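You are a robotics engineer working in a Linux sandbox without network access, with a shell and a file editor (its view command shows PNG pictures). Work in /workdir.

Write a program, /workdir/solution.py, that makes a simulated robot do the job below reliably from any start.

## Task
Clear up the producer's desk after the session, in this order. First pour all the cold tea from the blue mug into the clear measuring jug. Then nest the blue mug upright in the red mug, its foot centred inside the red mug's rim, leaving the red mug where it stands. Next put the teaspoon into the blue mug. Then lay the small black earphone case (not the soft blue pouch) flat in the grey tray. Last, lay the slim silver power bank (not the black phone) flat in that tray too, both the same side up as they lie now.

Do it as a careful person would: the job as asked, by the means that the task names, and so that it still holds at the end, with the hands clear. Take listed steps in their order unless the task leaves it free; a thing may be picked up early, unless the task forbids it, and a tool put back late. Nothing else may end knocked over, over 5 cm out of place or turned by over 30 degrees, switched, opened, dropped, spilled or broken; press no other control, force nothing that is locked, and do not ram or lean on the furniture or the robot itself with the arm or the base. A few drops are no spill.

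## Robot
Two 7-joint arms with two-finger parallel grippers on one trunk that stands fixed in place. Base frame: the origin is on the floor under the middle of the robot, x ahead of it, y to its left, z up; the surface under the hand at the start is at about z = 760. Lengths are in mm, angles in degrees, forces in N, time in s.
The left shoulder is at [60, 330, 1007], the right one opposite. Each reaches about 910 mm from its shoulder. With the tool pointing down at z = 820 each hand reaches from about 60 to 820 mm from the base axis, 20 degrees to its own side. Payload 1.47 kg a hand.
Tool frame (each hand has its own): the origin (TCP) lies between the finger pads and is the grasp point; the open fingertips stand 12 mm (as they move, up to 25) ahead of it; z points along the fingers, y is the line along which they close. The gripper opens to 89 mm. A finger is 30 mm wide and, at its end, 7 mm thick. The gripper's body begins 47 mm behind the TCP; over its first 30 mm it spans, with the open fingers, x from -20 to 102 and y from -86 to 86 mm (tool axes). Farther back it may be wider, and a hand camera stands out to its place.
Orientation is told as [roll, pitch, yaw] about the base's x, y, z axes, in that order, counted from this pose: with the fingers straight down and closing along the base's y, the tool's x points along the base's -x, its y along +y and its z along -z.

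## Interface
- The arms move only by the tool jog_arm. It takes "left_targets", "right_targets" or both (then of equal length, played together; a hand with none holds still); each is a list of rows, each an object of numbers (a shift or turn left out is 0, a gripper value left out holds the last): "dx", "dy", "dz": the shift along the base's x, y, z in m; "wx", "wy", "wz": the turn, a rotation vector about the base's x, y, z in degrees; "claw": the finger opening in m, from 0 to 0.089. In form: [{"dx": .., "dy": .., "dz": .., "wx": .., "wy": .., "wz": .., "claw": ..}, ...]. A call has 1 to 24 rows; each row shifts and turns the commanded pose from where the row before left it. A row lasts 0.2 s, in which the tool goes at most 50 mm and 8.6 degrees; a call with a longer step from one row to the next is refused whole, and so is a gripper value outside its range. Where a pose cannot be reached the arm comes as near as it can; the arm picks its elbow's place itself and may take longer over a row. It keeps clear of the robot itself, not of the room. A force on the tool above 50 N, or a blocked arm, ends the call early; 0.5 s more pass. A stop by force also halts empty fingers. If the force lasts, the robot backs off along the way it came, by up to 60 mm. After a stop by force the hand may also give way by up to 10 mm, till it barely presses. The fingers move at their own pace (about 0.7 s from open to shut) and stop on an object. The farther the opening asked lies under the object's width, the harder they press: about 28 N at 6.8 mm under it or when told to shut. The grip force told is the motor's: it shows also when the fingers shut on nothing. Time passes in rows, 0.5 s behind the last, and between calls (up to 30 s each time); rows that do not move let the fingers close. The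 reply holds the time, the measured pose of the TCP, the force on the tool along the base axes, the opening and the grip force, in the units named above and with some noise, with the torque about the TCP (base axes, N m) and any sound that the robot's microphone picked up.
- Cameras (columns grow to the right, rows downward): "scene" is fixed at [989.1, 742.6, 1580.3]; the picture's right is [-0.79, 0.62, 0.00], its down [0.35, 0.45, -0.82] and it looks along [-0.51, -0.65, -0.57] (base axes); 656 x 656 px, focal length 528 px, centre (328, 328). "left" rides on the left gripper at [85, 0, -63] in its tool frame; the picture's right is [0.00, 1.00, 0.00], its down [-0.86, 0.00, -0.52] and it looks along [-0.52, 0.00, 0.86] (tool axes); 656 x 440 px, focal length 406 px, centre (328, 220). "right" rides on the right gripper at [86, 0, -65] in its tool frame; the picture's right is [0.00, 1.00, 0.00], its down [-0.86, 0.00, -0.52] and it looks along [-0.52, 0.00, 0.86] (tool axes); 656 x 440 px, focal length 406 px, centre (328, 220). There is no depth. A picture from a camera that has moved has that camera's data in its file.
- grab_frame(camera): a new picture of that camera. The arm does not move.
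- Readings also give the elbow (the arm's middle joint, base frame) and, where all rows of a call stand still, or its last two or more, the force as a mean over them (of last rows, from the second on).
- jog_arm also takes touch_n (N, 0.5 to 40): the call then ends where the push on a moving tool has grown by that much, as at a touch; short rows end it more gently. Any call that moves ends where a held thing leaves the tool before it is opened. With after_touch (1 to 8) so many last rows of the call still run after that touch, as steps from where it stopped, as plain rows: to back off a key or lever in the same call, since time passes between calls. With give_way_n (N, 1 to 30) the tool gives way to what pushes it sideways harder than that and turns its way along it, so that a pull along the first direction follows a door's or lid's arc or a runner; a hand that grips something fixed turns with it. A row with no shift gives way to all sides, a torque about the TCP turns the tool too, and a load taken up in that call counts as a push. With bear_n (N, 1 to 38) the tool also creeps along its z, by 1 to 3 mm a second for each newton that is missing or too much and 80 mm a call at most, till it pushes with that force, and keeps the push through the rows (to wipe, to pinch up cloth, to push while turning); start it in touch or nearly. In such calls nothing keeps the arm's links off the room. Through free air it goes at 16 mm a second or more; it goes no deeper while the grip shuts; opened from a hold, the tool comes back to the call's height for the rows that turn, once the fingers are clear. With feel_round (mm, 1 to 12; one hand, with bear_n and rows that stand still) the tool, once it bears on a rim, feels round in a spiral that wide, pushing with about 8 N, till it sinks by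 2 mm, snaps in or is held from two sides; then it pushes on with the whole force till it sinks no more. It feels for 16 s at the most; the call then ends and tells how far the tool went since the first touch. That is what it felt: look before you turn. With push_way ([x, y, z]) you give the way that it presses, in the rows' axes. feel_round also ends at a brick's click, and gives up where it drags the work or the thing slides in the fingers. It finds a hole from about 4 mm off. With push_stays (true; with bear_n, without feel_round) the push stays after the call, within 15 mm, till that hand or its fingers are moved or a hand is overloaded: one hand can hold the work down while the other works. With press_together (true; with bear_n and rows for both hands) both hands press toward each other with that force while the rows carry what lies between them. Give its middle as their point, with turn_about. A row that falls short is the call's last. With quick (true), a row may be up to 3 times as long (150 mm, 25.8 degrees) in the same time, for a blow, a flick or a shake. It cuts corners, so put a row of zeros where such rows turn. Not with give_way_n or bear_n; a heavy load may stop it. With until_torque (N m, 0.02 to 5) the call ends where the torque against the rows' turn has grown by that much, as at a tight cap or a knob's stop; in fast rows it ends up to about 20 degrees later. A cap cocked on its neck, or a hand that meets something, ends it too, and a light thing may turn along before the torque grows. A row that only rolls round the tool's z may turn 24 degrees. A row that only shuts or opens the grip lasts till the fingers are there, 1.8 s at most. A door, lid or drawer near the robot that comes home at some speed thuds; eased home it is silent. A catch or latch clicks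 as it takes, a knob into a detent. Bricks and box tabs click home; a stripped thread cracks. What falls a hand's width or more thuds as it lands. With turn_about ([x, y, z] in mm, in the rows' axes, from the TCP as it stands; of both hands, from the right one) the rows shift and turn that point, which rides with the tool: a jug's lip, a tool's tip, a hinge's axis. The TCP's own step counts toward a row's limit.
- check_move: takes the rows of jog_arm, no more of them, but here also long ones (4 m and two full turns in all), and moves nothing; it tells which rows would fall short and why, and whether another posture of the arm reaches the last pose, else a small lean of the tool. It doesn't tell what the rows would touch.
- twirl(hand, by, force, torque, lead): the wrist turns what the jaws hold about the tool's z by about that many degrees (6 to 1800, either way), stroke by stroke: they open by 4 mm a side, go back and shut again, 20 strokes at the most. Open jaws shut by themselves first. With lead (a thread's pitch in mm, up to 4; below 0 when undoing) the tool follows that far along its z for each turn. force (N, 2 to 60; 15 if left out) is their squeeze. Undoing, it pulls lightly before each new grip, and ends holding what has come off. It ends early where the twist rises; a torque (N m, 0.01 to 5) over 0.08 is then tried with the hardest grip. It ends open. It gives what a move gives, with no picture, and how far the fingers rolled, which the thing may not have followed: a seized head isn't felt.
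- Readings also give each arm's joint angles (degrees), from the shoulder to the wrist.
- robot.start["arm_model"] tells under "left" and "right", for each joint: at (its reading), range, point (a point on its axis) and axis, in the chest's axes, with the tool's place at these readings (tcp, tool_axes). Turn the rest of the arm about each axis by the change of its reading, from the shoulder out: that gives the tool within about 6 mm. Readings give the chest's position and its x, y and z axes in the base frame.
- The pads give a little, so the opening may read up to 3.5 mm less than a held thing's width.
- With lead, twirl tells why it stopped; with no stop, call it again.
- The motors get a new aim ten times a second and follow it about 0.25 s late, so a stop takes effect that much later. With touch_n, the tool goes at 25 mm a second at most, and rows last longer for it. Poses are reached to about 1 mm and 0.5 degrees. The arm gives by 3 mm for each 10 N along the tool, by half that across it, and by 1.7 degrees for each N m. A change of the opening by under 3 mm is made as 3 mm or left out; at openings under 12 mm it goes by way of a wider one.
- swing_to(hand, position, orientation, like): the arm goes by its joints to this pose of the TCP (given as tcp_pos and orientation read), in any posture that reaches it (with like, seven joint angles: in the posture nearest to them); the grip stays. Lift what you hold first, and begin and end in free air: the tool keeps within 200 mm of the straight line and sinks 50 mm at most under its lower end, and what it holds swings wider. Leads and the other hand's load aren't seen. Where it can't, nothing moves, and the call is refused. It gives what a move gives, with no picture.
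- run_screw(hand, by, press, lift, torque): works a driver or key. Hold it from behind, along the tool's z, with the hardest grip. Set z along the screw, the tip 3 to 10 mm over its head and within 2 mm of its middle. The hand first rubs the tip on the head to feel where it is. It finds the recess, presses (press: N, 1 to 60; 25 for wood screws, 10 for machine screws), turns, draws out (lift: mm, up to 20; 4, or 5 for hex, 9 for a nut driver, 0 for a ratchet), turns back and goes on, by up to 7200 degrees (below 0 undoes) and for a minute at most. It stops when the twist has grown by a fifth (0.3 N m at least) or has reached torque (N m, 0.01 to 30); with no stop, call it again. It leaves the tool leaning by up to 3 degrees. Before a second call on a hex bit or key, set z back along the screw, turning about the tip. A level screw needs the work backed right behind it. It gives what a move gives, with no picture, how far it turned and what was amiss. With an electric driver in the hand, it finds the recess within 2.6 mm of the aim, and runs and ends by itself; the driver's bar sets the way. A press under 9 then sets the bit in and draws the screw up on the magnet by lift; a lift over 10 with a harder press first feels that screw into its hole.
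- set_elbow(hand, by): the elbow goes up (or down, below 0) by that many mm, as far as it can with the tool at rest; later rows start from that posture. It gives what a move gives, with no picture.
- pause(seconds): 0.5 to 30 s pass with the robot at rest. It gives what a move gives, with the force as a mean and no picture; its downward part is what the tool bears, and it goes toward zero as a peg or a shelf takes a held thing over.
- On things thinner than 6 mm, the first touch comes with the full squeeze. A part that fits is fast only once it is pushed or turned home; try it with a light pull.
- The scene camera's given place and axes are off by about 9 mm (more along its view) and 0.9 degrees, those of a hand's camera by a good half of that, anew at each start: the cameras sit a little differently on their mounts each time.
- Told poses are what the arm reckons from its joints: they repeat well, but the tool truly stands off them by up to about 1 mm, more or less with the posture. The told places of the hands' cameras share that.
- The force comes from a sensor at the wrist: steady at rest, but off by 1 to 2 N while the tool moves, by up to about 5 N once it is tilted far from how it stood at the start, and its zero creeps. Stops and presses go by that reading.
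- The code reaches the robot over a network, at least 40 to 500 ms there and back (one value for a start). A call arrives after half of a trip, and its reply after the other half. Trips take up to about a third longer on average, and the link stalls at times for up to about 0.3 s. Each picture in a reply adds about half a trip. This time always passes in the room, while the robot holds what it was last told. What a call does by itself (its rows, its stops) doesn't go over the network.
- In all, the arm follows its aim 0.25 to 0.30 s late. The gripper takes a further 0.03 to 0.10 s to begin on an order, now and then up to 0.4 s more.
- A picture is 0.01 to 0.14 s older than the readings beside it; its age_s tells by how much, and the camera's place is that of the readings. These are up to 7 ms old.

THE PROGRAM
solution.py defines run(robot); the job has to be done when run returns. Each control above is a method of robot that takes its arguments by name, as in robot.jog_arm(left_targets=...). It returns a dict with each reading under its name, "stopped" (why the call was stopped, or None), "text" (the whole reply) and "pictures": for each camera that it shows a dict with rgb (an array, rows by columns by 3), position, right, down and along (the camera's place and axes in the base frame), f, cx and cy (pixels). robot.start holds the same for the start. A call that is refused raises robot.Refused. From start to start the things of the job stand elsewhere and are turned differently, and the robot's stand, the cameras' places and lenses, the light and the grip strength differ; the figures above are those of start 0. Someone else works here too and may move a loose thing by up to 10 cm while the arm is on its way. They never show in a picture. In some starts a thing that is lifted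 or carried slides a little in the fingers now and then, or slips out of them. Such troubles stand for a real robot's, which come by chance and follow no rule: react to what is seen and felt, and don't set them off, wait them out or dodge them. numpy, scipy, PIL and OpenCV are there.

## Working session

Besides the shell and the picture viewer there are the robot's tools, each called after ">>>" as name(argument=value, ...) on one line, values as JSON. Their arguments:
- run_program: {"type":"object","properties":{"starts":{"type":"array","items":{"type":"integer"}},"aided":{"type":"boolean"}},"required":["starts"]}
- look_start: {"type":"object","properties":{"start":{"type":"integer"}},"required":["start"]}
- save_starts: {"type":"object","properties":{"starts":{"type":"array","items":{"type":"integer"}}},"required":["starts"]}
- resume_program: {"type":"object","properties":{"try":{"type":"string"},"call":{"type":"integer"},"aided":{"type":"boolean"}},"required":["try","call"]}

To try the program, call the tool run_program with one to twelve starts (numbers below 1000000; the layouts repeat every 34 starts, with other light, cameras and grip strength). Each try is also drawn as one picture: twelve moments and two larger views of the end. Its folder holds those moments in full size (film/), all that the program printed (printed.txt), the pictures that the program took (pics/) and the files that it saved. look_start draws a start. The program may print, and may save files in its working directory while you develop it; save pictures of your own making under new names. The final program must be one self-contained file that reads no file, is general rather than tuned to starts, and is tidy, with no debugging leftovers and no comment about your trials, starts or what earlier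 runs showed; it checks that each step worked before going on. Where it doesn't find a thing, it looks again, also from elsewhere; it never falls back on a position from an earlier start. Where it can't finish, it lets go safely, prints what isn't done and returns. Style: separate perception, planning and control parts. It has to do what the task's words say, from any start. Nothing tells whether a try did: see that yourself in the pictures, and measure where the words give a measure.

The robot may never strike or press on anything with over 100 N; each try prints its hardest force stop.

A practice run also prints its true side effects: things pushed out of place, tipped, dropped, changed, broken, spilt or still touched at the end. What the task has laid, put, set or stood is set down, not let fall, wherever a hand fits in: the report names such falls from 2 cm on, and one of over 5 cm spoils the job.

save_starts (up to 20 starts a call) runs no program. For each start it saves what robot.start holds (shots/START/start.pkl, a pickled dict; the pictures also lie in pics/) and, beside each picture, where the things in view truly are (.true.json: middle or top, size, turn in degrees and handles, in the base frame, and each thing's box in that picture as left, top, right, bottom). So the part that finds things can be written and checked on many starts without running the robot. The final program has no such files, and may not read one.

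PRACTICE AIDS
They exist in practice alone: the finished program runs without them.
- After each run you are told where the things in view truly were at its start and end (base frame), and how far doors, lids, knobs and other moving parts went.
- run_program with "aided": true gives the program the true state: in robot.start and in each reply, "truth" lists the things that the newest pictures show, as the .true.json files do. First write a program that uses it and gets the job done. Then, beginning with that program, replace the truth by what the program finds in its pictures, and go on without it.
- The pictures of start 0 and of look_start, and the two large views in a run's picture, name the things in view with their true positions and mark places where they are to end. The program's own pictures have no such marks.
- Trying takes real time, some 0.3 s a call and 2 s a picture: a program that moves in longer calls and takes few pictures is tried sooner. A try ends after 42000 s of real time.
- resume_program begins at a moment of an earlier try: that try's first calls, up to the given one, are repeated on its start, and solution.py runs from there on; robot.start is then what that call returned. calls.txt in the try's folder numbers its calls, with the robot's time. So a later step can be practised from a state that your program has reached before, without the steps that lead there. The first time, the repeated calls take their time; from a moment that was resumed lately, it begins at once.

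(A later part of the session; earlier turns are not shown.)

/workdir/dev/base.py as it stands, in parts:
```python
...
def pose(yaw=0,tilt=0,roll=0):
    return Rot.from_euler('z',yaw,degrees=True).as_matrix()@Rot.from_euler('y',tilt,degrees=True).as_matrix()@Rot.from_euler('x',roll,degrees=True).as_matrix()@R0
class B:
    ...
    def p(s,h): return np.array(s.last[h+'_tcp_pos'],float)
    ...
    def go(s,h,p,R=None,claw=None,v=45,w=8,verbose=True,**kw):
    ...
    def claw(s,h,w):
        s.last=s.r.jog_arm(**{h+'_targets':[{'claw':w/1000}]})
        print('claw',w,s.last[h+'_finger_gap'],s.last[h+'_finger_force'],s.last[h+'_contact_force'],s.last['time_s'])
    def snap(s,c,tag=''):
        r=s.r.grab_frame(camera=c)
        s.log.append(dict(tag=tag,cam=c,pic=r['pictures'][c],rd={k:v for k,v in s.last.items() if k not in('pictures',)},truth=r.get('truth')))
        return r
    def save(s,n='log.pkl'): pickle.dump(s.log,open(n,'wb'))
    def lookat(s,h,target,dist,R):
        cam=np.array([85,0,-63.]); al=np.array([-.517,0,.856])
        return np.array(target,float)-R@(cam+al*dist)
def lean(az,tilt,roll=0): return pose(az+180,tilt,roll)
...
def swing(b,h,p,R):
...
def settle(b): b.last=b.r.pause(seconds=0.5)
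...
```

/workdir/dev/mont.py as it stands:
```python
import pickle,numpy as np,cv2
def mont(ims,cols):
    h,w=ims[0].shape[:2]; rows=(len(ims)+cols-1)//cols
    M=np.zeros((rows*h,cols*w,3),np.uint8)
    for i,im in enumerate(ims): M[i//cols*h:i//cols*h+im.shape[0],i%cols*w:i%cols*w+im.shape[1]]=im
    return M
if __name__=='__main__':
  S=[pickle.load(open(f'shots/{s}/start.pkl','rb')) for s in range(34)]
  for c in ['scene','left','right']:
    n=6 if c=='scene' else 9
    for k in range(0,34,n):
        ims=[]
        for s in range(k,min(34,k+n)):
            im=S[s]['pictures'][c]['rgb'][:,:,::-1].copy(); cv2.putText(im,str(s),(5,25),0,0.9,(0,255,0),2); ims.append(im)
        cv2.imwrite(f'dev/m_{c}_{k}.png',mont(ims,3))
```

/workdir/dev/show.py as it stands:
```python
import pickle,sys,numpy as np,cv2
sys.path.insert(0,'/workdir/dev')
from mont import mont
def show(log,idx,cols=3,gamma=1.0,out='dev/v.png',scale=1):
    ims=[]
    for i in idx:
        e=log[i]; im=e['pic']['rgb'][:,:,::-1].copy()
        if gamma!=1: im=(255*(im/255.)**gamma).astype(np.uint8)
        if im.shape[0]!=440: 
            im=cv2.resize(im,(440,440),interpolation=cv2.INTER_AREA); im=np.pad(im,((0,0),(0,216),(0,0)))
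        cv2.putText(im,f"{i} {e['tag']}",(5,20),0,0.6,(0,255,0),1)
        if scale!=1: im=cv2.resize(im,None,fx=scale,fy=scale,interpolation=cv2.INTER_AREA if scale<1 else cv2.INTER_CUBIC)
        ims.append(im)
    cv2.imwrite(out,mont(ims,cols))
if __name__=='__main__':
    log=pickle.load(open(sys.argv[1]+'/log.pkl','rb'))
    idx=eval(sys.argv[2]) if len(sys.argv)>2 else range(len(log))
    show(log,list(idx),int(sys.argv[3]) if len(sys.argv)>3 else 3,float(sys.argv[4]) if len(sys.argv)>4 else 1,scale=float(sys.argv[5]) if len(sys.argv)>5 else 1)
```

>>> resume_program(try="004_start0", call=42, aided=true)

```text
start 0: the program ran to its end; ended at 115 s after 42 calls; force stops 0; side effects: tea mug is still touched; picture: runs/005_start0/film.png
truly, at the start (base frame, mm): mug middle [436.0, -341.0, 807.0], turned 61.0 degrees; measuring jug middle [712.0, -439.0, 832.0], turned 27.0 degrees; mug middle [694.0, -63.0, 807.0], turned 149.0 degrees; teaspoon middle [528.0, -143.0, 767.0], turned -75.0 degrees; earphone case middle [491.0, 459.0, 809.0], turned -74.0 degrees; drive tray top [480.0, 80.0, 763.0], turned -90.0 degrees; slim power bank middle [613.0, 70.0, 766.0], turned 167.0 degrees
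truly, at the end (base frame, mm): mug middle [719.0, -57.0, 920.0], turned 68.0 degrees; measuring jug middle [712.0, -439.0, 832.0], turned 27.0 degrees; mug middle [694.0, -63.0, 807.0], turned 149.0 degrees; teaspoon middle [528.0, -143.0, 767.0], turned -75.0 degrees; earphone case middle [491.0, 459.0, 809.0], turned -74.0 degrees; drive tray top [480.0, 80.0, 763.0], turned -90.0 degrees; slim power bank middle [613.0, 70.0, 766.0], turned 167.0 degrees; drive tray middle [480.0, 80.0, 772.0], turned -90.0 degrees; laptop lead plug middle [694.0, 159.0, 763.0], turned -100.0 degrees; mobile phone middle [475.0, 269.0, 764.0], turned -93.0 degrees; right light bar power key middle [894.0, -442.0, 960.0], slid to -0.0 (shut 0.0, open 3.0); wide screen power key middle [996.0, -357.0, 854.0], slid to -0.0 (shut 0.0, open 3.0); wide screen lead middle [1019.0, 18.0, 668.0]; microphone preamp gain knob middle [851.0, -470.0, 875.0], turned to -0.0 degrees (shut 0.0, open 270.0); headphone amplifier singer level knob middle [832.0, -460.0, 810.0], turned to -0.0 degrees (shut 0.0, open 270.0); right light bar middle [912.0, -442.0, 1091.0], turned -90.0 degrees
truly, parts that move: microphone preamp gain knob turns from 0 (shut) to 270 (open) degrees: -0 at the start, -0 to -0 on the way, -0 at the end; headphone amplifier singer level knob turns from 0 (shut) to 270 (open) degrees: -0 at the start, -0 to -0 on the way, -0 at the end; headphone amplifier drums level knob turns from 0 (shut) to 270 (open) degrees: -0 at the start, -0 to -0 on the way, -0 at the end; headphone amplifier guest level knob turns from 0 (shut) to 270 (open) degrees: -0 at the start, -0 to -0 on the way, -0 at the end; wide screen power key slides from 0 (shut) to 3 (open) mm: -0 at the start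, -0 to -0 on the way, -0 at the end; keyboard tray slides from 0 (shut) to 170 (open) mm: 0 at the start, 0 to 0 on the way, 0 at the end; microphone preamp low cut selector turns from 0 (shut) to 120 (open) degrees: -0 at the start, -0 to -0 on the way, -0 at the end; right light bar power key slides from 0 (shut) to 3 (open) mm: -0 at the start, -0 to -0 on the way, -0 at the end
re': [712.0, -439.0, 832.0], 'size': [173.0, 120.0, 145.0], 'yaw': 27.0, 'tilt': 0, 'foot_top_z': [760.0, 905.0], 'handles': [[784.0, -403.0, 840.0]]}, {'name': 'mug', 'centre': [694.0, -63.0, 807.0], 'size': [116.0, 78.0, 95.0], 'yaw': 149.0, 'tilt': 0, 'foot_top_z': [760.0, 855.0], 'handles': [[648.0, -35.0, 815.0]]}, {'name': 'teaspoon', 'centre': [528.0, -143.0, 767.0], 'size': [140.0, 29.0, 14.0], 'yaw': -75.0, 'tilt': 0, 'foot_top_z': [760.0, 774.0], 'handles': [[523.0, -124.0, 767.0]]}, {'name': 'earphone case', 'centre': [491.0, 459.0, 809.0], 'size': [66.0, 85.0, 30.0], 'yaw': -74.0, 'tilt': 0, 'foot_top_z': [794.0, 824.0]}, {'name': 'drive tray', 'top': [480.0, 80.0, 763.0], 'size': [238.0, 118.0], 'yaw': -90.0}, {'name': 'slim power bank', 'centre': [613.0, 70.0, 766.0], 'size': [50.0, 95.0, 12.0], 'yaw': 167.0, 'tilt': 0, 'foot_top_z': [760.0, 772.0]}, {'name': 'drive tray', 'centre': [480.0, 80.0, 772.0], 'size': [250.0, 130.0, 25.0], 'yaw': -90.0, 'tilt': 0, 'foot_top_z': [760.0, 785.0]}, {'name': 'laptop lead plug', 'centre': [694.0, 159.0, 763.0], 'size': [29.0, 10.0, 6.0], 'yaw': -100.0, 'tilt': 0, 'foot_top_z': [760.0, 766.0]}, {'name': 'mobile phone', 'centre': [475.0, 269.0, 764.0], 'size': [73.0, 152.0, 9.0], 'yaw': -93.0, 'tilt': 0, 'foot_top_z': [760.0, 769.0]}, {'name': 'right light bar power key', 'centre': [894.0, -442.0, 960.0], 'handles': [[894.0, -442.0, 964.0]],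 'moves': 'slides', 'axis': [0.0, 0.0, -1.0], 'now': -0.0, 'shut_open': [0.0, 3.0]}, {'name': 'wide screen power key', 'centre': [996.0, -357.0, 854.0], 'handles': [[992.0, -357.0, 854.0]], 'moves': 'slides', 'axis': [1.0, 0.0, 0.0], 'now': -0.0, 'shut_open': [0.0, 3.0]}, {'name': 'wide screen lead', 'centre': [1019.0, 18.0, 668.0], 'corners': [[1200.0, -268.0, 400.0], [892.0, 213.0, 763.0], [833.0, 129.0, 763.0], [1200.0, -268.0, 400.0]], 'top_z': 846.0}, {'name': 'microphone preamp gain knob', 'centre': [851.0, -470.0, 875.0], 'handles': [[850.0, -470.0, 875.0]], 'moves': 'turns', 'axis': [0.92, -0.25, -0.31], 'pivot': [860.0, -473.0, 872.0], 'now': -0.0, 'shut_open': [0.0, 270.0]}, {'name': 'headphone amplifier singer level knob', 'centre': [832.0, -460.0, 810.0], 'handles': [[831.0, -460.0, 811.0]], 'moves': 'turns', 'axis': [0.92, -0.25, -0.31], 'pivot': [841.0, -462.0, 808.0], 'now': -0.0, 'shut_open': [0.0, 270.0]}, {'name': 'right light bar', 'centre': [912.0, -442.0, 1091.0], 'size': [46.0, 52.0, 292.0], 'yaw': -90.0, 'tilt': 0, 'foot_top_z': [945.0, 1237.0]}]
```

```bash
cd /workdir; cut -c1-200 runs/005_start0/printed.txt | head -40; python3 dev/show.py runs/005_start0 "[0,1,3,4,5,6,7,8,9,10,11,12]" 4 0.7 0.75
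```

```text
ik [ 33.  -8.  10. 132.  36.  20. 134.] 0.0 0.0
left swing [ 450.  -50. 1020.] -> [449.9, -50.1, 1019.9] [-0.1, -40.1, -60.0] J [31.5, -8.1, 11.9, 132.2, 36.8, 20.5, 133.0] 61.7 None
right follow [ 709.2 -392.8  992. ] -> [709.0, -392.6, 992.3] [0.0, 40.0, 125.0] J [137.4, -34.9, -118.0, 93.5, -74.7, 69.9, 95.4] F [-0.1, 0.7, -4.0] t 65.4 None
[-0.18, 0.47, -3.97]
right follow [ 710.3 -386.5  994.1] -> [710.3, -387.0, 994.7] [-21.6, 16.4, 114.3] J [118.2, -40.9, -104.7, 96.9, -58.6, 53.5, 92.0] F [-0.6, 0.1, -4.2] t 70.2 None
30 [-0.18, 0.45, -4.13] [-0.11, -0.03, -0.05] []
right follow [ 710.1 -387.7  975.6] -> [710.1, -387.2, 975.7] [-30.1, 4.2, 112.7] J [111.2, -48.6, -101.2, 100.7, -54.4, 44.5, 90.5] F [-0.3, 0.0, -3.8] t 73.8 None
45 [-0.18, 0.22, -3.97] [-0.08, -0.02, -0.05] []
right follow [ 709.4 -391.9  966.4] -> [709.0, -392.4, 966.7] [-38.4, -8.5, 113.4] J [105.5, -58.8, -97.8, 102.7, -49.0, 38.8, 85.8] F [0.1, 0.7, -4.0] t 77.5 None
60 [0.12, 0.7, -4.06] [-0.17, 0.01, -0.12] []
right follow [ 708.6 -396.1  964.8] -> [708.8, -395.7, 965.0] [-43.7, -16.7, 114.5] J [103.1, -65.8, -95.8, 103.1, -45.1, 36.9, 82.4] F [-0.3, 0.5, -3.5] t 81.0 None
70 [-0.29, 0.31, -3.81] [-0.11, 0.0, -0.08] []
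right follow [ 707.7 -401.4  964.4] -> [708.0, -401.9, 965.1] [-50.1, -25.1, 116.7] J [100.8, -73.7, -93.7, 103.4, -41.0, 35.6, 78.5] F [-0.5, 0.2, -3.8] t 84.5 None
80 [-0.47, 0.19, -3.56] [-0.1, -0.02, -0.12] []
right follow [ 706.6 -407.6  965. ] -> [706.5, -407.5, 965.2] [-56.9, -32.7, 120.0] J [99.1, -81.4, -91.8, 103.3, -37.0, 35.2, 74.8] F [-0.4, -0.2, -3.4] t 88.4 None
90 [-0.34, 0.07, -3.15] [-0.06, -0.01, -0.08] []
right follow [ 705.4 -414.4  972.4] -> [705.1, -413.7, 973.3] [-65.9, -40.0, 125.1] J [97.7, -89.2, -89.4, 103.1, -32.7, 35.2, 71.4] F [-0.4, 0.0, -3.1] t 91.8 None
100 [-0.15, 0.05, -3.38] [-0.03, -0.02, -0.05] []
right follow [ 704.1 -421.7  990.6] -> [704.1, -422.2, 990.1] [-75.5, -47.0, 132.0] J [97.2, -95.4, -86.4, 101.9, -27.7, 36.7, 69.6] F [-0.2, 0.1, -3.4] t 95.4 None
110 [-0.36, 0.26, -3.04] [-0.06, -0.01, -0.1] []
right follow [ 709.2 -392.8  992. ] -> [709.2, -392.5, 992.6] [-0.2, 39.9, 125.0] J [137.7, -34.3, -118.9, 93.6, -74.0, 69.1, 95.1] F [-0.3, -0.1, -3.5] t 102.8 None
[-0.13, 0.02, -3.25]
right follow [ 640.3 -100.8  990. ] -> [639.9, -100.3, 990.0] [0.5, 39.8, -157.5] J [128.0, -40.2, -96.3, 114.6, -75.4, 35.5, 48.4] F [-0.6, 0.4, -3.1] t 107.0 None
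right follow [710.3 -72.8 945. ] -> [710.5, -72.7, 945.1] [0.0, 40.3, -157.9] J [146.7, -50.6, -110.5, 98.5, -81.9, 36.1, 48.1] F [-0.2, 0.8, -3.1] t 110.4 None
[710.3, -73.1, 945.0] [-0.29, 0.11, -3.15]
zero [710.3, -73.1, 944.9] [-0.1, 40.3, -158.0]
zero [710.3, -73.1, 945.0] [-0.1, 40.3, -158.0]
zero [710.3, -73.1, 945.0] [-0.1, 40.3, -158.0]
[{'name': 'mug', 'centre': [719.0, -57.0, 920.0], 'size': [116.0, 78.0, 95.0], 'yaw': 68.0, 'tilt': 1, 'foot_top_z': [872.0, 969.0], 'handles': [[739.0, -7.0, 929.0]]}, {'name': 'measuring jug', 'cent
```

View /workdir/dev/v.png

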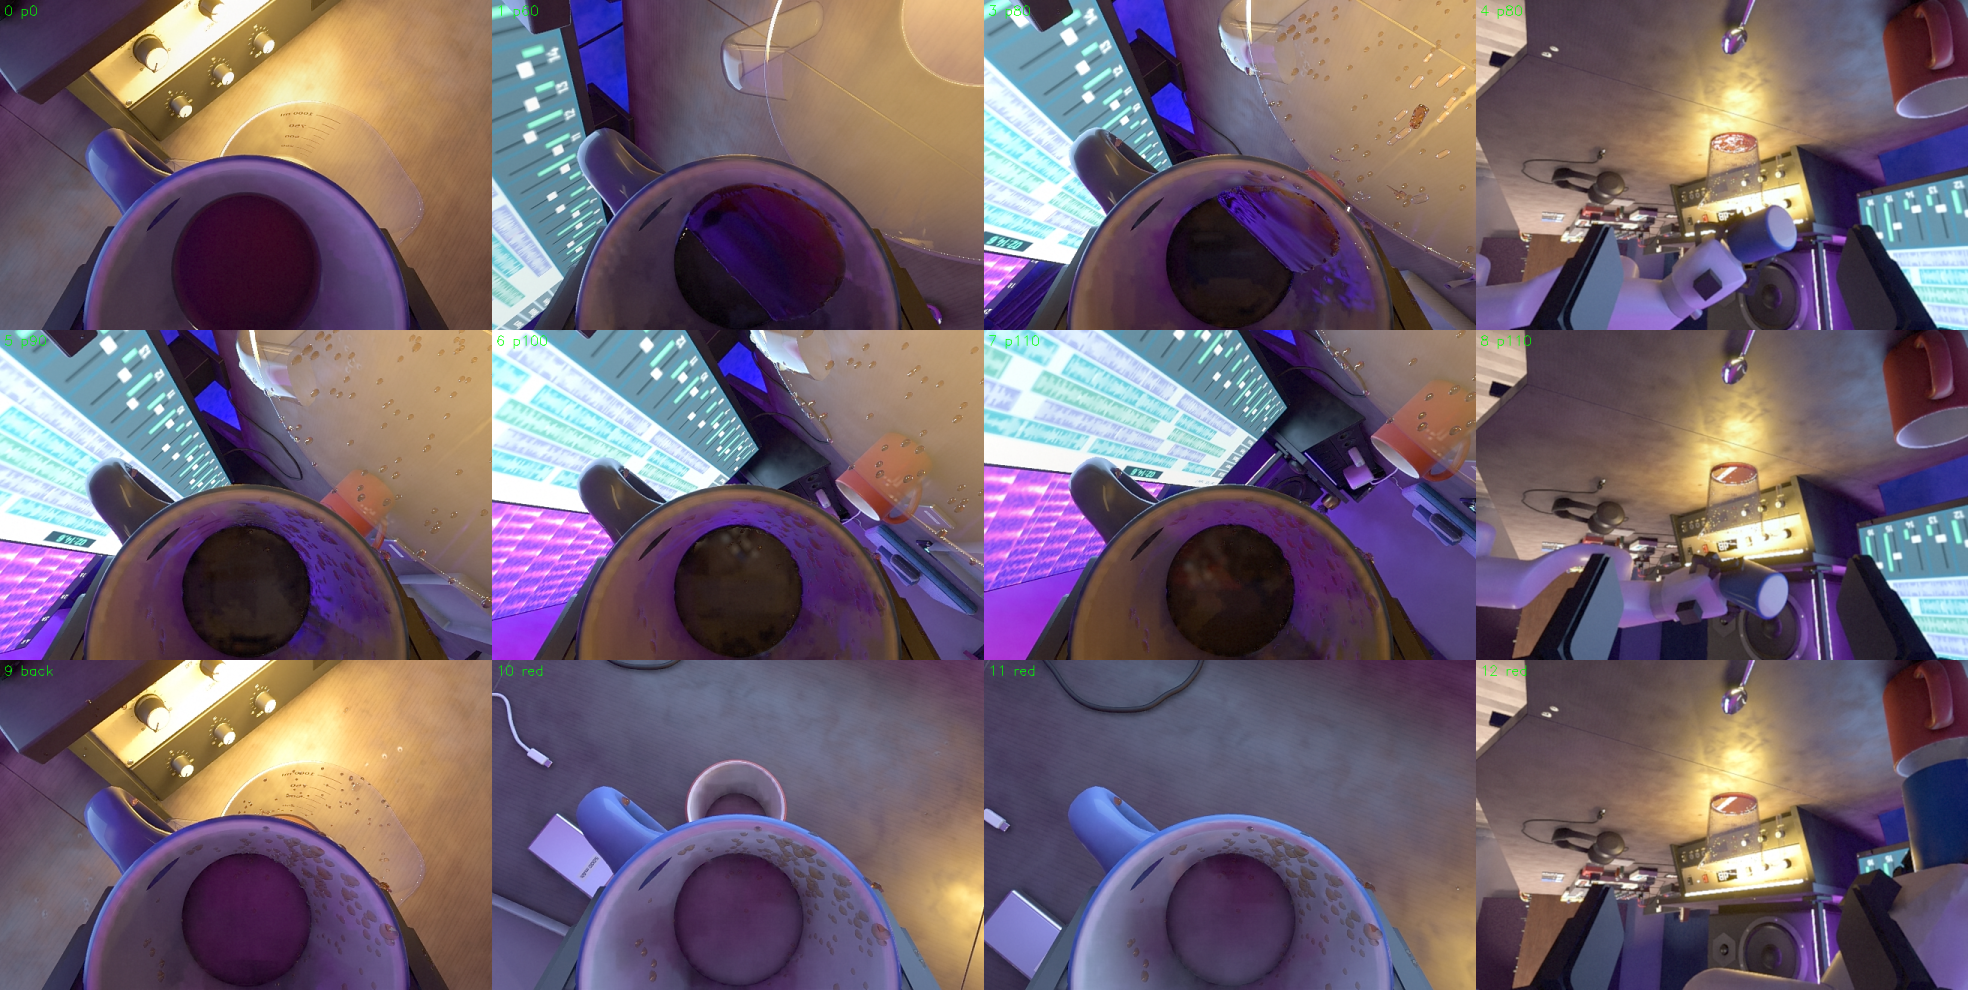

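```bash
cd /workdir; tail -3 runs/005_start0/calls.txt; cat dev/kin.py dev/base.py > solution.py; cat >> solution.py <<'E'
def run(robot):
    b=B(robot); b.last=robot.pause(seconds=0.5)
    red=np.array([694+19*np.cos(np.radians(-31)),-63+19*np.sin(np.radians(-31)),0])
    R=lean(22,40)
    for off in [(0,0),(2,0),(4,0),(6,0),(9,0),(-2,0),(-4,0),(-6,0),(0,2),(0,4),(0,6),(0,-2),(0,-4),(0,-6)]:
        b.go('right',red+[*off,932],R,v=10,verbose=False); settle(b)
        f0=np.array(b.last['right_mean force']); t0=np.array(b.last['right_torque'])
        b.go('right',red+[*off,915],R,v=1,touch_n=2.5,verbose=False); st=b.last['stopped']; settle(b)
        print(off,np.round(b.p('right')-red,1),np.round(b.last['right_mean force']-f0,1),np.round(b.last['right_torque']-t0,2),st)
    b.go('right',red+[0,0,940],R,v=10)
E
```

```text
82 114.0 s jog_arm
83 115.1 s jog_arm
84 115.3 s grab_frame
```

>>> resume_program(try="005_start0", call=83)

```text
start 0: the program ran to its end; ended at 198 s after 58 calls; force stops 0; side effects: tea mug is still touched; picture: runs/006_start0/film.png
truly, at the start (base frame, mm): mug middle [436.0, -341.0, 807.0], turned 61.0 degrees; measuring jug middle [712.0, -439.0, 832.0], turned 27.0 degrees; mug middle [694.0, -63.0, 807.0], turned 149.0 degrees; teaspoon middle [528.0, -143.0, 767.0], turned -75.0 degrees; earphone case middle [491.0, 459.0, 809.0], turned -74.0 degrees; drive tray top [480.0, 80.0, 763.0], turned -90.0 degrees; slim power bank middle [613.0, 70.0, 766.0], turned 167.0 degrees
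truly, at the end (base frame, mm): mug middle [718.0, -57.0, 915.0], turned 68.0 degrees; measuring jug middle [712.0, -439.0, 832.0], turned 27.0 degrees; mug middle [694.0, -63.0, 807.0], turned 149.0 degrees; teaspoon middle [528.0, -143.0, 767.0], turned -75.0 degrees; earphone case middle [491.0, 459.0, 809.0], turned -74.0 degrees; drive tray top [480.0, 80.0, 763.0], turned -90.0 degrees; slim power bank middle [613.0, 70.0, 766.0], turned 167.0 degrees; drive tray middle [480.0, 80.0, 772.0], turned -90.0 degrees; laptop lead plug middle [694.0, 159.0, 763.0], turned -100.0 degrees; mobile phone middle [475.0, 269.0, 764.0], turned -93.0 degrees; wide screen lead middle [1019.0, 18.0, 668.0]; headphone amplifier singer level knob middle [832.0, -460.0, 810.0], turned to -0.0 degrees (shut 0.0, open 270.0); microphone preamp gain knob middle [851.0, -470.0, 875.0], turned to -0.0 degrees (shut 0.0, open 270.0); right light bar middle [912.0, -442.0, 1091.0], turned -90.0 degrees
truly, parts that move: microphone preamp gain knob turns from 0 (shut) to 270 (open) degrees: -0 at the start, -0 to -0 on the way, -0 at the end; headphone amplifier singer level knob turns from 0 (shut) to 270 (open) degrees: -0 at the start, -0 to -0 on the way, -0 at the end; headphone amplifier drums level knob turns from 0 (shut) to 270 (open) degrees: -0 at the start, -0 to -0 on the way, -0 at the end; headphone amplifier guest level knob turns from 0 (shut) to 270 (open) degrees: -0 at the start, -0 to -0 on the way, -0 at the end
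1 0.6] [-0.04  0.08 -0.02] stopped in row 8 (right hand): the force on the tool changed by as much as was asked; the commanded pose now lies on the row's line, as far along as the tool got
(-2, 0) [-1.90e+00  4.00e-01  9.24e+02] [-0.8  1.   0.4] [ 0.05  0.   -0.02] stopped in row 11 (right hand): the force on the tool changed by as much as was asked; the commanded pose now lies on the row's line, as far along as the tool got
(-4, 0) [-4.000e+00 -4.000e-01  9.244e+02] [1.2 0.7 0.8] [ 0.01  0.01 -0.01] stopped in row 11 (right hand): the force on the tool changed by as much as was asked; the commanded pose now lies on the row's line, as far along as the tool got
(-6, 0) [ -5.8  -0.  925.2] [0.9 0.3 0.8] [0.04 0.02 0.01] stopped in row 11 (right hand): the force on the tool changed by as much as was asked; the commanded pose now lies on the row's line, as far along as the tool got
(0, 2) [-6.000e-01  1.700e+00  9.245e+02] [-1.  -0.2  0.5] [0.01 0.06 0.03] stopped in row 11 (right hand): the force on the tool changed by as much as was asked; the commanded pose now lies on the row's line, as far along as the tool got
(0, 4) [4.000e-01 4.300e+00 9.271e+02] [-0.1 -0.1  0.3] [0.04 0.04 0.05] stopped in row 8 (right hand): the force on the tool changed by as much as was asked; the commanded pose now lies on the row's line, as far along as the tool got
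(0, 6) [1.000e-01 5.800e+00 9.275e+02] [-0.1  0.3  0.4] [-0.08  0.01 -0.04] stopped in row 8 (right hand): the force on the tool changed by as much as was asked; the commanded pose now lies on the row's line, as far along as the tool got
(0, -2) [ 1.000e-01 -1.900e+00  9.272e+02] [0.1 0.1 0.2] [-0.02  0.03  0.  ] stopped in row 8 (right hand): the force on the tool changed by as much as was asked; the commanded pose now lies on the row's line, as far along as the tool got
(0, -4) [-8.000e-01 -4.300e+00  9.276e+02] [ 0.  -0.1  0.1] [ 0.03 -0.02  0.01] stopped in row 8 (right hand): the force on the tool changed by as much as was asked; the commanded pose now lies on the row's line, as far along as the tool got
(0, -6) [ 5.000e-01 -6.000e+00  9.275e+02] [-0.2  0.1  0.2] [ 0.01 -0.04 -0.01] stopped in row 8 (right hand): the force on the tool changed by as much as was asked; the commanded pose now lies on the row's line, as far along as the tool got
right go [710.3 -72.8 940. ] -> [709.7, -73.1, 939.9] [0.2, 39.9, -158.0] J [146.6, -51.5, -110.0, 98.6, -83.3, 37.1, 48.8] F [-0.2, 0.0, -3.0] gap 78.4 27.7 t 197.7 None []
```

```bash
cd /workdir; cut -c1-110 runs/006_start0/printed.txt | head -6
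```

```text
(0, 0) [-6.000e-01  6.000e-01  9.249e+02] [-0.8  0.2  0.4] [-0.03  0.12 -0.01] stopped in row 11 (right hand):
(2, 0) [ 2.300e+00 -5.000e-01  9.273e+02] [-0.4 -0.4  0.6] [ 0.02 -0.05  0.02] stopped in row 8 (right hand): 
(4, 0) [3.900e+00 4.000e-01 9.274e+02] [-0.1  0.2  0.2] [-0.05 -0.01 -0.04] stopped in row 8 (right hand): the
(6, 0) [ 6.300e+00 -4.000e-01  9.275e+02] [-0.   0.3  0.2] [-0.09  0.06 -0.05] stopped in row 7 (right hand): 
(9, 0) [8.700e+00 2.000e-01 9.274e+02] [0.  0.1 0.6] [-0.04  0.08 -0.02] stopped in row 8 (right hand): the fo
(-2, 0) [-1.90e+00  4.00e-01  9.24e+02] [-0.8  1.   0.4] [ 0.05  0.   -0.02] stopped in row 11 (right hand): t
```

```bash
cd /workdir; cat dev/kin.py dev/base.py > solution.py; cat >> solution.py <<'E'
def U(a): return np.array([np.cos(np.radians(a)),np.sin(np.radians(a)),0])
def tr(b,c,*names):
    for t in b.snap(c,names[0])['truth']:
        if t['name'] in names: print('   ',t['name'],t.get('centre'),t.get('yaw'),t.get('tilt'),t.get('foot_top_z'))
def run(robot):
    b=B(robot); b.last=robot.pause(seconds=0.5); Z=np.array([0,0,1.])
    red=np.array([694+19*np.cos(np.radians(-31)),-63+19*np.sin(np.radians(-31)),0])
    R=lean(22,40)
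    b.go('right',red+[-2.2,.7,930],R,v=10); b.go('right',red+[-2.2,.7,915],R,v=1,touch_n=2.5)
    b.claw('right',89); tr(b,'right','mug')
    b.go('right',b.p('right')+[0,0,50]-20*R[:,2],v=15); b.go('right',b.p('right')+[0,0,50]-60*R[:,2]); settle(b); tr(b,'right','mug')
    b.go('left',[450,300,1100])
    g=np.array([528,-143,0.])-55*U(-75); R=lean(105,0)
    swing(b,'right',g+Z*1020,R); b.go('right',g+Z*900,R,claw=35); settle(b); b.snap('right','sp')
    b.go('right',g+Z*830,R); settle(b); b.snap('right','sp')
    Rl=Rot.from_euler('z',-165,degrees=True).as_matrix()@pose(0,-45)
    b.go('right',g+Z*787,R,v=5,touch_n=5); settle(b); b.snap('right','sp')
    b.claw('right',0); tr(b,'right','teaspoon')
    b.go('right',g+Z*830,R,v=10); settle(b); tr(b,'right','teaspoon'); print(b.last['right_mean force'])
    b.go('right',g+Z*1050,R)
    az=22; R=lean(az,75); tip=np.array([-125,0,17.])
    p=red-20*U(az)+Z*858-R@tip
    b.go('right',p+Z*120,R); settle(b); tr(b,'right','teaspoon')
    Rl=Rot.from_euler('z',-50,degrees=True).as_matrix()@pose(0,-50)
    swing(b,'left',b.lookat('left',red+Z*1010,300,Rl),Rl); settle(b); b.snap('left','side')
    b.go('right',p+Z*20,R,v=10,touch_n=2); b.go('right',p-Z*15,R,v=1.5,touch_n=1.5); settle(b); tr(b,'left','teaspoon'); b.snap('right','in')
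    b.claw('right',30); tr(b,'left','teaspoon')
    b.go('right',b.p('right')-60*R[:,2]+Z*20,v=15); b.go('right',b.p('right')+Z*80-30*R[:,2],lean(az,45),claw=89); settle(b); tr(b,'right','teaspoon','mug')
    b.go('right',[450,-350,1100],lean(0,31))
    b.go('left',[450,300,1150])
    R=lean(16,0); g=np.array([491,459,0.]); swing(b,'left',g+Z*950,R); settle(b); b.snap('left','case')
    b.go('left',g+Z*860,R,claw=84); settle(b);b.snap('left','case'); b.go('left',g+Z*817,R,v=5,touch_n=5); b.claw('left',60); b.snap('left','case')
    b.go('left',g+Z*900,R,v=15); settle(b); b.snap('left','case');print(b.last['left_mean force'])
    R=lean(-90,0); g=np.array([480,135,0.]); b.go('left',g+Z*900,R); settle(b); b.snap('left','case'); b.go('left',g+Z*795,R,v=15); b.go('left',g+Z*775,R,v=1.5,touch_n=3); b.claw('left',78); b.go('left',g+Z*900,R,v=20); settle(b); tr(b,'left','earphone case')
    R=lean(-103,0); g=np.array([613,70,0.]); b.go('left',g+Z*900,R,claw=72); b.go('left',g+Z*830,R); settle(b); b.snap('left','bank'); b.go('left',g+Z*784,R,v=5,touch_n=5); b.claw('left',43); b.snap('left','bank')
    b.go('left',g+Z*880,R,v=15); settle(b); b.snap('left','bank');print(b.last['left_mean force'])
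    R=lean(-90,0); g=np.array([480,25,0.]); b.go('left',g+Z*880,R); b.go('left',g+Z*797,R,v=15); b.go('left',g+Z*775,R,v=1.5,touch_n=3); b.claw('left',64); b.go('left',g+Z*950,R,v=20); settle(b); tr(b,'left','slim power bank')
    b.save()
E
```

```text
(no output)
```

>>> resume_program(try="005_start0", call=83, aided=true)

```text
start 0: the program ran to its end; ended at 237 s after 83 calls; force stops 0; side effects: none; picture: runs/007_start0/film.png
truly, at the start (base frame, mm): mug middle [436.0, -341.0, 807.0], turned 61.0 degrees; measuring jug middle [712.0, -439.0, 832.0], turned 27.0 degrees; mug middle [694.0, -63.0, 807.0], turned 149.0 degrees; teaspoon middle [528.0, -143.0, 767.0], turned -75.0 degrees; earphone case middle [491.0, 459.0, 809.0], turned -74.0 degrees; drive tray top [480.0, 80.0, 763.0], turned -90.0 degrees; slim power bank middle [613.0, 70.0, 766.0], turned 167.0 degrees
truly, at the end (base frame, mm): mug middle [716.0, -55.0, 899.0], turned 68.0 degrees; measuring jug middle [712.0, -439.0, 832.0], turned 27.0 degrees; mug middle [694.0, -63.0, 807.0], turned 149.0 degrees; teaspoon middle [529.0, -143.0, 767.0], turned -71.0 degrees; earphone case middle [481.0, 135.0, 779.0], turned -180.0 degrees; drive tray top [480.0, 80.0, 763.0], turned -90.0 degrees; slim power bank middle [480.0, 25.0, 770.0], turned 180.0 degrees; drive tray middle [480.0, 80.0, 772.0], turned -90.0 degrees; mobile phone middle [475.0, 269.0, 764.0], turned -93.0 degrees; laptop lead plug middle [694.0, 159.0, 763.0], turned -100.0 degrees; laptop lead middle [687.0, 365.0, 772.0]
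truly, parts that move: right light bar power key slides from 0 (shut) to 3 (open) mm: -0 at the start, -0 to -0 on the way, -0 at the end; wide screen power key slides from 0 (shut) to 3 (open) mm: -0 at the start, -0 to -0 on the way, -0 at the end; microphone preamp gain knob turns from 0 (shut) to 270 (open) degrees: -0 at the start, -0 to -0 on the way, -0 at the end; headphone amplifier singer level knob turns from 0 (shut) to 270 (open) degrees: -0 at the start, -0 to -0 on the way, -0 at the end; left light bar power key slides from 0 (shut) to 3 (open) mm: -0 at the start, -0 to -0 on the way, -0 at the end
899.7] [0.1, -0.1, 89.7] J [8.1, 3.6, 17.1, 124.5, -1.4, 52.2, -64.2] F [-0.6, -0.1, -0.7] gap 66.0 21.5 t 201.2 None []
left go [480. 135. 795.] -> [479.1, 135.9, 794.8] [0.0, 0.0, 90.1] J [9.2, 15.3, 15.6, 130.1, -7.0, 35.3, -59.9] F [-0.8, 0.3, -0.7] gap 66.0 21.9 t 204.7 None []
left go [480. 135. 775.] -> [480.7, 134.9, 786.2] [-0.1, 0.1, 90.2] J [6.3, 17.0, 18.3, 129.9, -9.3, 34.1, -58.2] F [-0.7, -0.2, 0.3] gap 66.0 22.4 t 207.0 stopped in row 8 (left hand): the force on the tool changed by as much as was asked; the commanded pose now lies on the row's line, as far along as the tool got []
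claw 78 78.0 0.0 [-0.4, -0.4, 0.1] 208.3
left go [480. 135. 900.] -> [479.2, 134.9, 900.1] [0.0, 0.1, 89.7] J [4.3, 3.4, 20.8, 124.8, -1.5, 52.0, -64.3] F [-0.6, -0.2, 0.1] gap 78.0 0.0 t 210.2 None []
    earphone case [481.0, 135.0, 779.0] -180.0 0 [764.0, 794.0]
left go [613.  70. 900.] -> [613.6, 69.8, 900.2] [0.2, -0.3, 76.9] J [9.8, 32.4, 20.2, 85.5, -12.1, 64.5, -70.7] F [-0.5, -0.4, 0.0] gap 72.0 0.0 t 213.3 None []
left go [613.  70. 830.] -> [612.4, 70.8, 830.6] [0.0, 0.2, 77.0] J [9.8, 36.8, 19.2, 90.6, -13.6, 54.9, -69.7] F [-0.7, -0.1, -0.5] gap 72.0 0.0 t 214.6 None []
left go [613.  70. 784.] -> [613.6, 69.6, 782.4] [0.1, 0.2, 77.0] J [10.6, 41.4, 18.0, 91.3, -15.3, 49.7, -68.7] F [-0.4, 0.3, 0.3] gap 72.0 0.0 t 218.8 None []
claw 43 50.0 27.3 [-0.3, 0.1, 2.6] 220.4
left go [613.  70. 880.] -> [611.9, 70.6, 878.7] [0.0, -0.3, 77.0] J [9.6, 33.2, 20.1, 87.9, -12.7, 61.2, -70.2] F [-0.6, -0.2, -1.5] gap 50.0 27.5 t 222.8 None []
[-0.73, 0.04, -1.35]
left go [480.  25. 880.] -> [479.8, 23.3, 880.5] [0.2, 0.0, 90.2] J [14.6, 16.2, 23.0, 112.7, -7.8, 52.7, -48.2] F [-0.3, -0.1, -1.6] gap 50.0 27.7 t 226.6 None []
left go [480.  25. 797.] -> [479.5, 26.0, 796.3] [0.0, 0.1, 90.1] J [16.2, 24.5, 20.6, 116.9, -12.8, 40.6, -45.1] F [-0.9, -0.2, -1.2] gap 50.0 27.4 t 228.5 None []
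left go [480.  25. 775.] -> [479.9, 24.9, 787.8] [0.0, 0.3, 90.2] J [16.5, 25.6, 20.3, 116.9, -13.3, 39.5, -44.6] F [-0.8, -0.3, 0.0] gap 50.0 27.8 t 231.1 stopped in row 10 (left hand): the force on the tool changed by as much as was asked; the commanded pose now lies on the row's line, as far along as the tool got []
claw 64 64.4 0.0 [-0.7, -0.2, -0.1] 233.0
left go [480.  25. 950.] -> [479.4, 24.7, 950.3] [0.2, 0.0, 89.6] J [13.6, 11.1, 24.1, 107.1, -4.9, 62.9, -50.8] F [-0.4, -0.2, -0.4] gap 64.4 0.1 t 235.5 None []
    slim power bank [480.0, 25.0, 770.0] 180.0 0 [764.0, 776.0]
```

```bash
cd /workdir; cut -c1-190 runs/007_start0/printed.txt | head -42; python3 dev/show.py runs/007_start0 "[1,2,3,4,5,6,13,14,15,18,19,20]" 4 0.7 0.75
```

```text
right go [708.1 -72.1 930. ] -> [707.6, -72.1, 930.4] [-0.3, 39.6, -158.1] J [147.1, -51.4, -111.6, 99.0, -83.1, 35.7, 49.2] F [-0.5, 0.1, -2.9] gap 78.4 27.3 t 117.4 None []
right go [708.1 -72.1 915. ] -> [707.5, -71.6, 923.8] [0.0, 40.1, -158.0] J [147.4, -51.5, -112.5, 99.4, -85.0, 34.7, 50.9] F [-1.0, -0.1, -2.9] gap 78.4 27.7 t 120.0 stopped in row 10 (righ
claw 89 88.8 0.1 [-0.1, -0.6, 0.0] 121.3
    mug [716.0, -55.0, 899.0] 68.0 1 [851.0, 947.0]
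    mug [694.0, -63.0, 807.0] 149.0 0 [760.0, 855.0]
right go [695.8 -76.3 989.3] -> [696.1, -77.1, 989.7] [0.0, 40.1, -158.0] J [142.0, -46.8, -104.4, 100.5, -76.4, 39.3, 45.0] F [-0.7, 0.3, -0.4] gap 88.8 0.1 t 123.2 None []
right go [ 660.3  -91.5 1085.7] -> [659.8, -91.7, 1084.4] [0.0, 40.1, -158.0] J [130.0, -40.0, -89.2, 102.8, -64.5, 46.4, 38.1] F [-0.4, 0.6, -0.7] gap 88.8 0.0 t 124.6 None []
    mug [716.0, -55.0, 899.0] 68.0 1 [851.0, 947.0]
    mug [694.0, -63.0, 807.0] 149.0 0 [760.0, 855.0]
left go [ 450  300 1100] -> [450.3, 299.1, 1100.0] [0.0, -40.1, -60.2] J [14.3, -32.8, -23.1, 133.7, 27.5, 62.8, 103.0] F [-0.4, -0.2, -0.1] gap 88.8 0.2 t 129.1 None []
ik [ 24.   7.   4. 100.  -0.  73. -77.] 0.0 0.0
right swing [ 514.  -90. 1020.] -> [513.2, -90.1, 1020.4] [0.1, 0.0, -74.9] J [27.4, 6.7, 0.5, 100.1, -0.1, 73.1, -77.1] 132.3 None
right go [513.8 -89.9 900. ] -> [513.9, -89.4, 900.1] [-0.2, 0.0, -74.9] J [26.9, 12.4, 1.1, 112.9, -0.3, 54.8, -77.0] F [0.1, -0.3, -0.3] gap 34.8 0.1 t 133.6 None []
right go [513.8 -89.9 830. ] -> [514.3, -89.8, 829.9] [-0.1, 0.0, -74.9] J [26.5, 18.7, 1.5, 117.0, -0.6, 44.5, -76.7] F [-0.1, 0.1, -0.2] gap 34.8 0.1 t 136.3 None []
right go [513.8 -89.9 787. ] -> [512.9, -89.8, 786.6] [-0.1, 0.0, -75.4] J [26.4, 23.4, 1.5, 118.4, -0.9, 38.3, -76.0] F [-0.2, 0.5, -0.2] gap 34.8 0.0 t 140.2 None []
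claw 0 0.0 21.9 [0.1, 0.3, 3.2] 142.9
    teaspoon [529.0, -143.0, 767.0] -72.0 2 [759.0, 775.0]
right go [513.8 -89.9 830. ] -> [513.5, -90.1, 808.1] [0.0, 0.0, -74.9] J [26.1, 20.9, 1.8, 118.0, -1.0, 41.1, -76.5] F [-0.5, 0.2, 0.1] gap 0.0 22.6 t 144.3 stopped in row 3 (right hand): t
    teaspoon [529.0, -143.0, 767.0] -71.0 5 [759.0, 775.0]
[-0.1, 0.17, -0.27]
right go [ 513.8  -89.9 1050. ] -> [513.6, -89.9, 1049.0] [-0.1, 0.0, -75.0] J [24.7, 6.7, 3.4, 95.3, -0.4, 78.1, -76.8] F [-0.2, 0.3, -0.7] gap 0.0 23.2 t 147.6 None []
right go [ 706.5  -74.3 1103.1] -> [707.2, -74.7, 1105.2] [0.9, 75.0, -157.2] J [44.3, 16.2, -23.0, 94.2, 161.4, 4.4, -155.6] F [-0.4, 0.4, -0.1] gap 0.0 22.5 t 151.3 None []
    teaspoon [529.0, -143.0, 767.0] -71.0 5 [759.0, 775.0]
ik [ 22.  -5.   1. 122.  53.  26. 112.] 0.0 0.0
left swing [ 586.   75. 1081.] -> [585.8, 75.9, 1081.5] [0.1, -50.1, -50.2] J [22.7, -5.1, -0.2, 121.9, 53.0, 26.3, 111.5] 155.2 None
right go [ 706.5  -74.3 1003.1] -> [706.2, -74.9, 1003.2] [-0.3, 75.1, -158.5] J [65.2, 27.3, -47.4, 105.3, 164.8, 21.3, -146.7] F [0.4, 0.5, 0.1] gap 0.0 22.8 t 161.4 None []
right go [706.5 -74.3 968.1] -> [706.8, -74.9, 967.6] [-0.3, 75.1, -158.0] J [64.6, 31.1, -47.0, 107.3, 166.9, 26.4, -146.7] F [-0.3, 0.1, -0.1] gap 0.0 23.1 t 166.9 None []
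    teaspoon [529.0, -143.0, 767.0] -71.0 5 [759.0, 775.0]
claw 30 30.0 0.0 [-0.2, 0.4, -0.3] 170.1
    teaspoon [529.0, -143.0, 767.0] -71.0 5 [759.0, 775.0]
right go [ 653.1  -96.6 1003.2] -> [652.8, -96.1, 1002.2] [-0.2, 75.0, -158.0] J [87.8, 23.8, -68.9, 119.6, 163.8, 26.2, -144.3] F [-0.2, 0.5, 0.1] gap 30.0 0.0 t 172.3 None []
right go [ 625.9 -107.  1090. ] -> [627.0, -107.3, 1089.9] [-0.2, 45.4, -158.4] J [108.9, 32.6, -98.6, 114.9, 64.0, 34.6, -42.8] F [-0.2, 0.5, -0.5] gap 88.8 0.1 t 175.3 None []
    mug [716.0, -55.0, 899.0] 68.0 1 [851.0, 947.0]
    mug [694.0, -63.0, 807.0] 149.0 0 [760.0, 855.0]
    teaspoon [529.0, -143.0, 767.0] -71.0 5 [759.0, 775.0]
right go [ 450 -350 1100] -> [449.4, -349.4, 1100.2] [0.0, 30.9, -179.8] J [124.0, 53.4, -145.4, 138.7, 45.7, 64.2, -38.6] F [-0.5, 0.3, 0.2] gap 88.8 0.1 t 178.8 None []
left go [ 450  300 1150] -> [450.9, 298.1, 1149.8] [0.1, -50.1, -50.2] J [6.3, -39.0, -16.7, 136.4, 37.3, 58.3, 106.8] F [-0.5, 0.1, 0.2] gap 88.8 0.0 t 181.6 None []
ik [-17.  -3.  -0. 123.  -0.  60.  -1.] 0.0 0.0
left swing [491. 459. 950.] -> [491.4, 458.7, 950.2] [0.0, -0.1, -164.1] J [-14.6, -2.5, -2.1, 122.6, -0.1, 60.0, -0.6] 184.6 None
left go [491. 459. 860.] -> [491.0, 459.2, 860.5] [0.0, -0.1, -163.9] J [-14.4, 4.9, -2.3, 130.0, 0.3, 45.2, -0.9] F [-0.5, -0.1, 0.0] gap 84.0 0.1 t 187.5 None []
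left go [491. 459. 817.] -> [491.1, 459.4, 816.3] [0.0, -0.1, -164.0] J [-14.4, 10.1, -2.3, 132.0, 0.7, 37.9, -1.2] F [-0.5, -0.4, -0.3] gap 84.0 0.1 t 191.4 None []
claw 60 66.0 22.0 [-0.4, 0.2, -0.1] 193.3
```

View /workdir/dev/v.png

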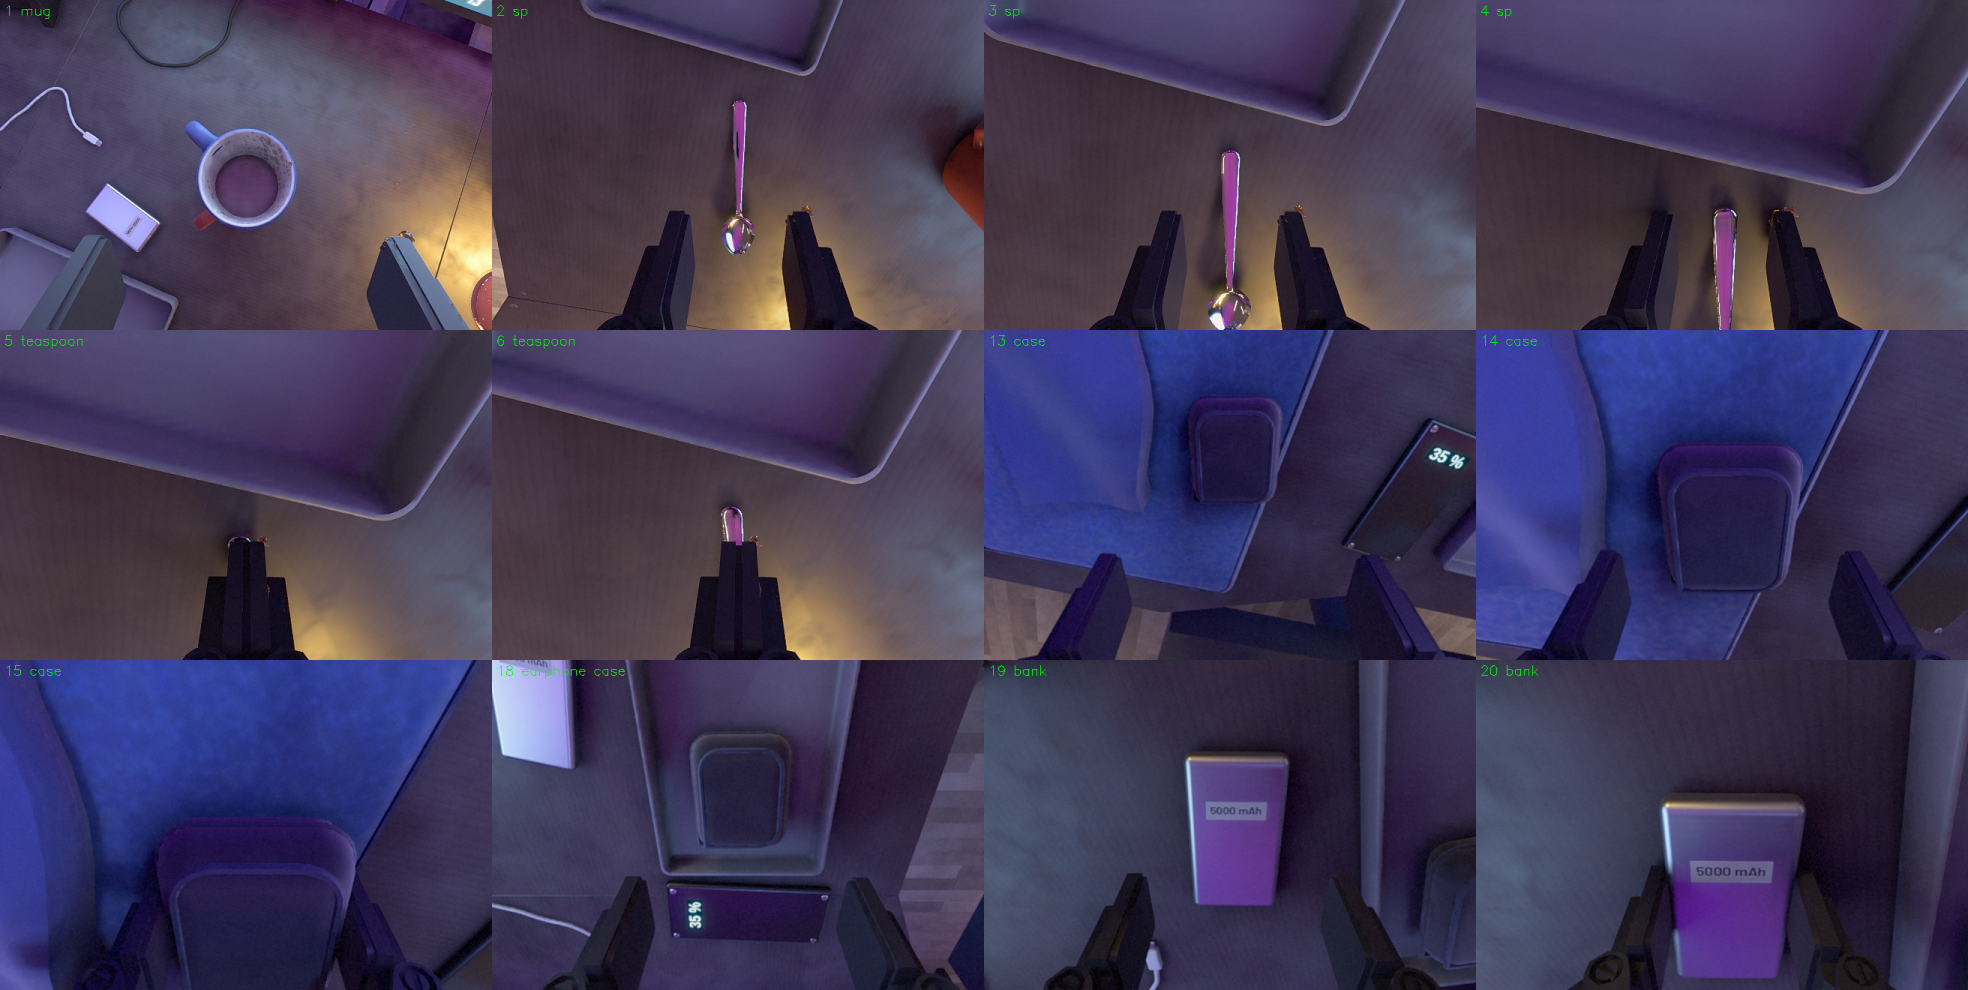

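```bash
cd /workdir; cat dev/kin.py dev/base.py > solution.py; cat >> solution.py <<'E'
def U(a): return np.array([np.cos(np.radians(a)),np.sin(np.radians(a)),0])
def run(robot):
    b=B(robot); Z=np.array([0,0,1.])
    b.log.append(dict(tag='start',cam='right',pic=robot.start['pictures']['right'],rd={},truth=None))
    b.go('left',[300,560,1150])
    def look(tag,t,d,R,sw=True):
        p=b.lookat('right',t,d,R)
        if sw:
            b.go('right',b.p('right')*[1,1,0]+Z*1040,verbose=False)
            swing(b,'right',[min(p[0],600),p[1],1040],R)
        b.go('right',p,R); settle(b); b.snap('right',tag)
    look('spoon',[528,-143,767],190,pose(15,-35))
    look('spoon',[528,-143,767],190,lean(15,31))
    look('spoon',[528,-143,767],190,lean(105,31))
    look('red',[710,-73,855],170,lean(20,31))
    look('red',[710,-73,855],280,lean(20,31),False)
    look('red',[710,-73,820],220,lean(20,70),False)
    look('blue',[427,-357,855],170,lean(60,31))
    look('blue',[427,-357,855],170,lean(-70,31))
    look('blue',[427,-357,820],230,pose(-29,-25))
    look('jug',[700,-445,860],280,lean(-10,31))
    look('jug',[700,-445,840],290,lean(-63,75))
    look('tray',[480,80,785],280,lean(0,31))
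    look('tray',[480,80,785],280,lean(60,60),False)
    look('bank',[613,70,770],180,lean(77,31))
    b.go('right',b.p('right')*[1,1,0]+Z*1040,verbose=False)
    b.save()
E
```

```text
(no output)
```

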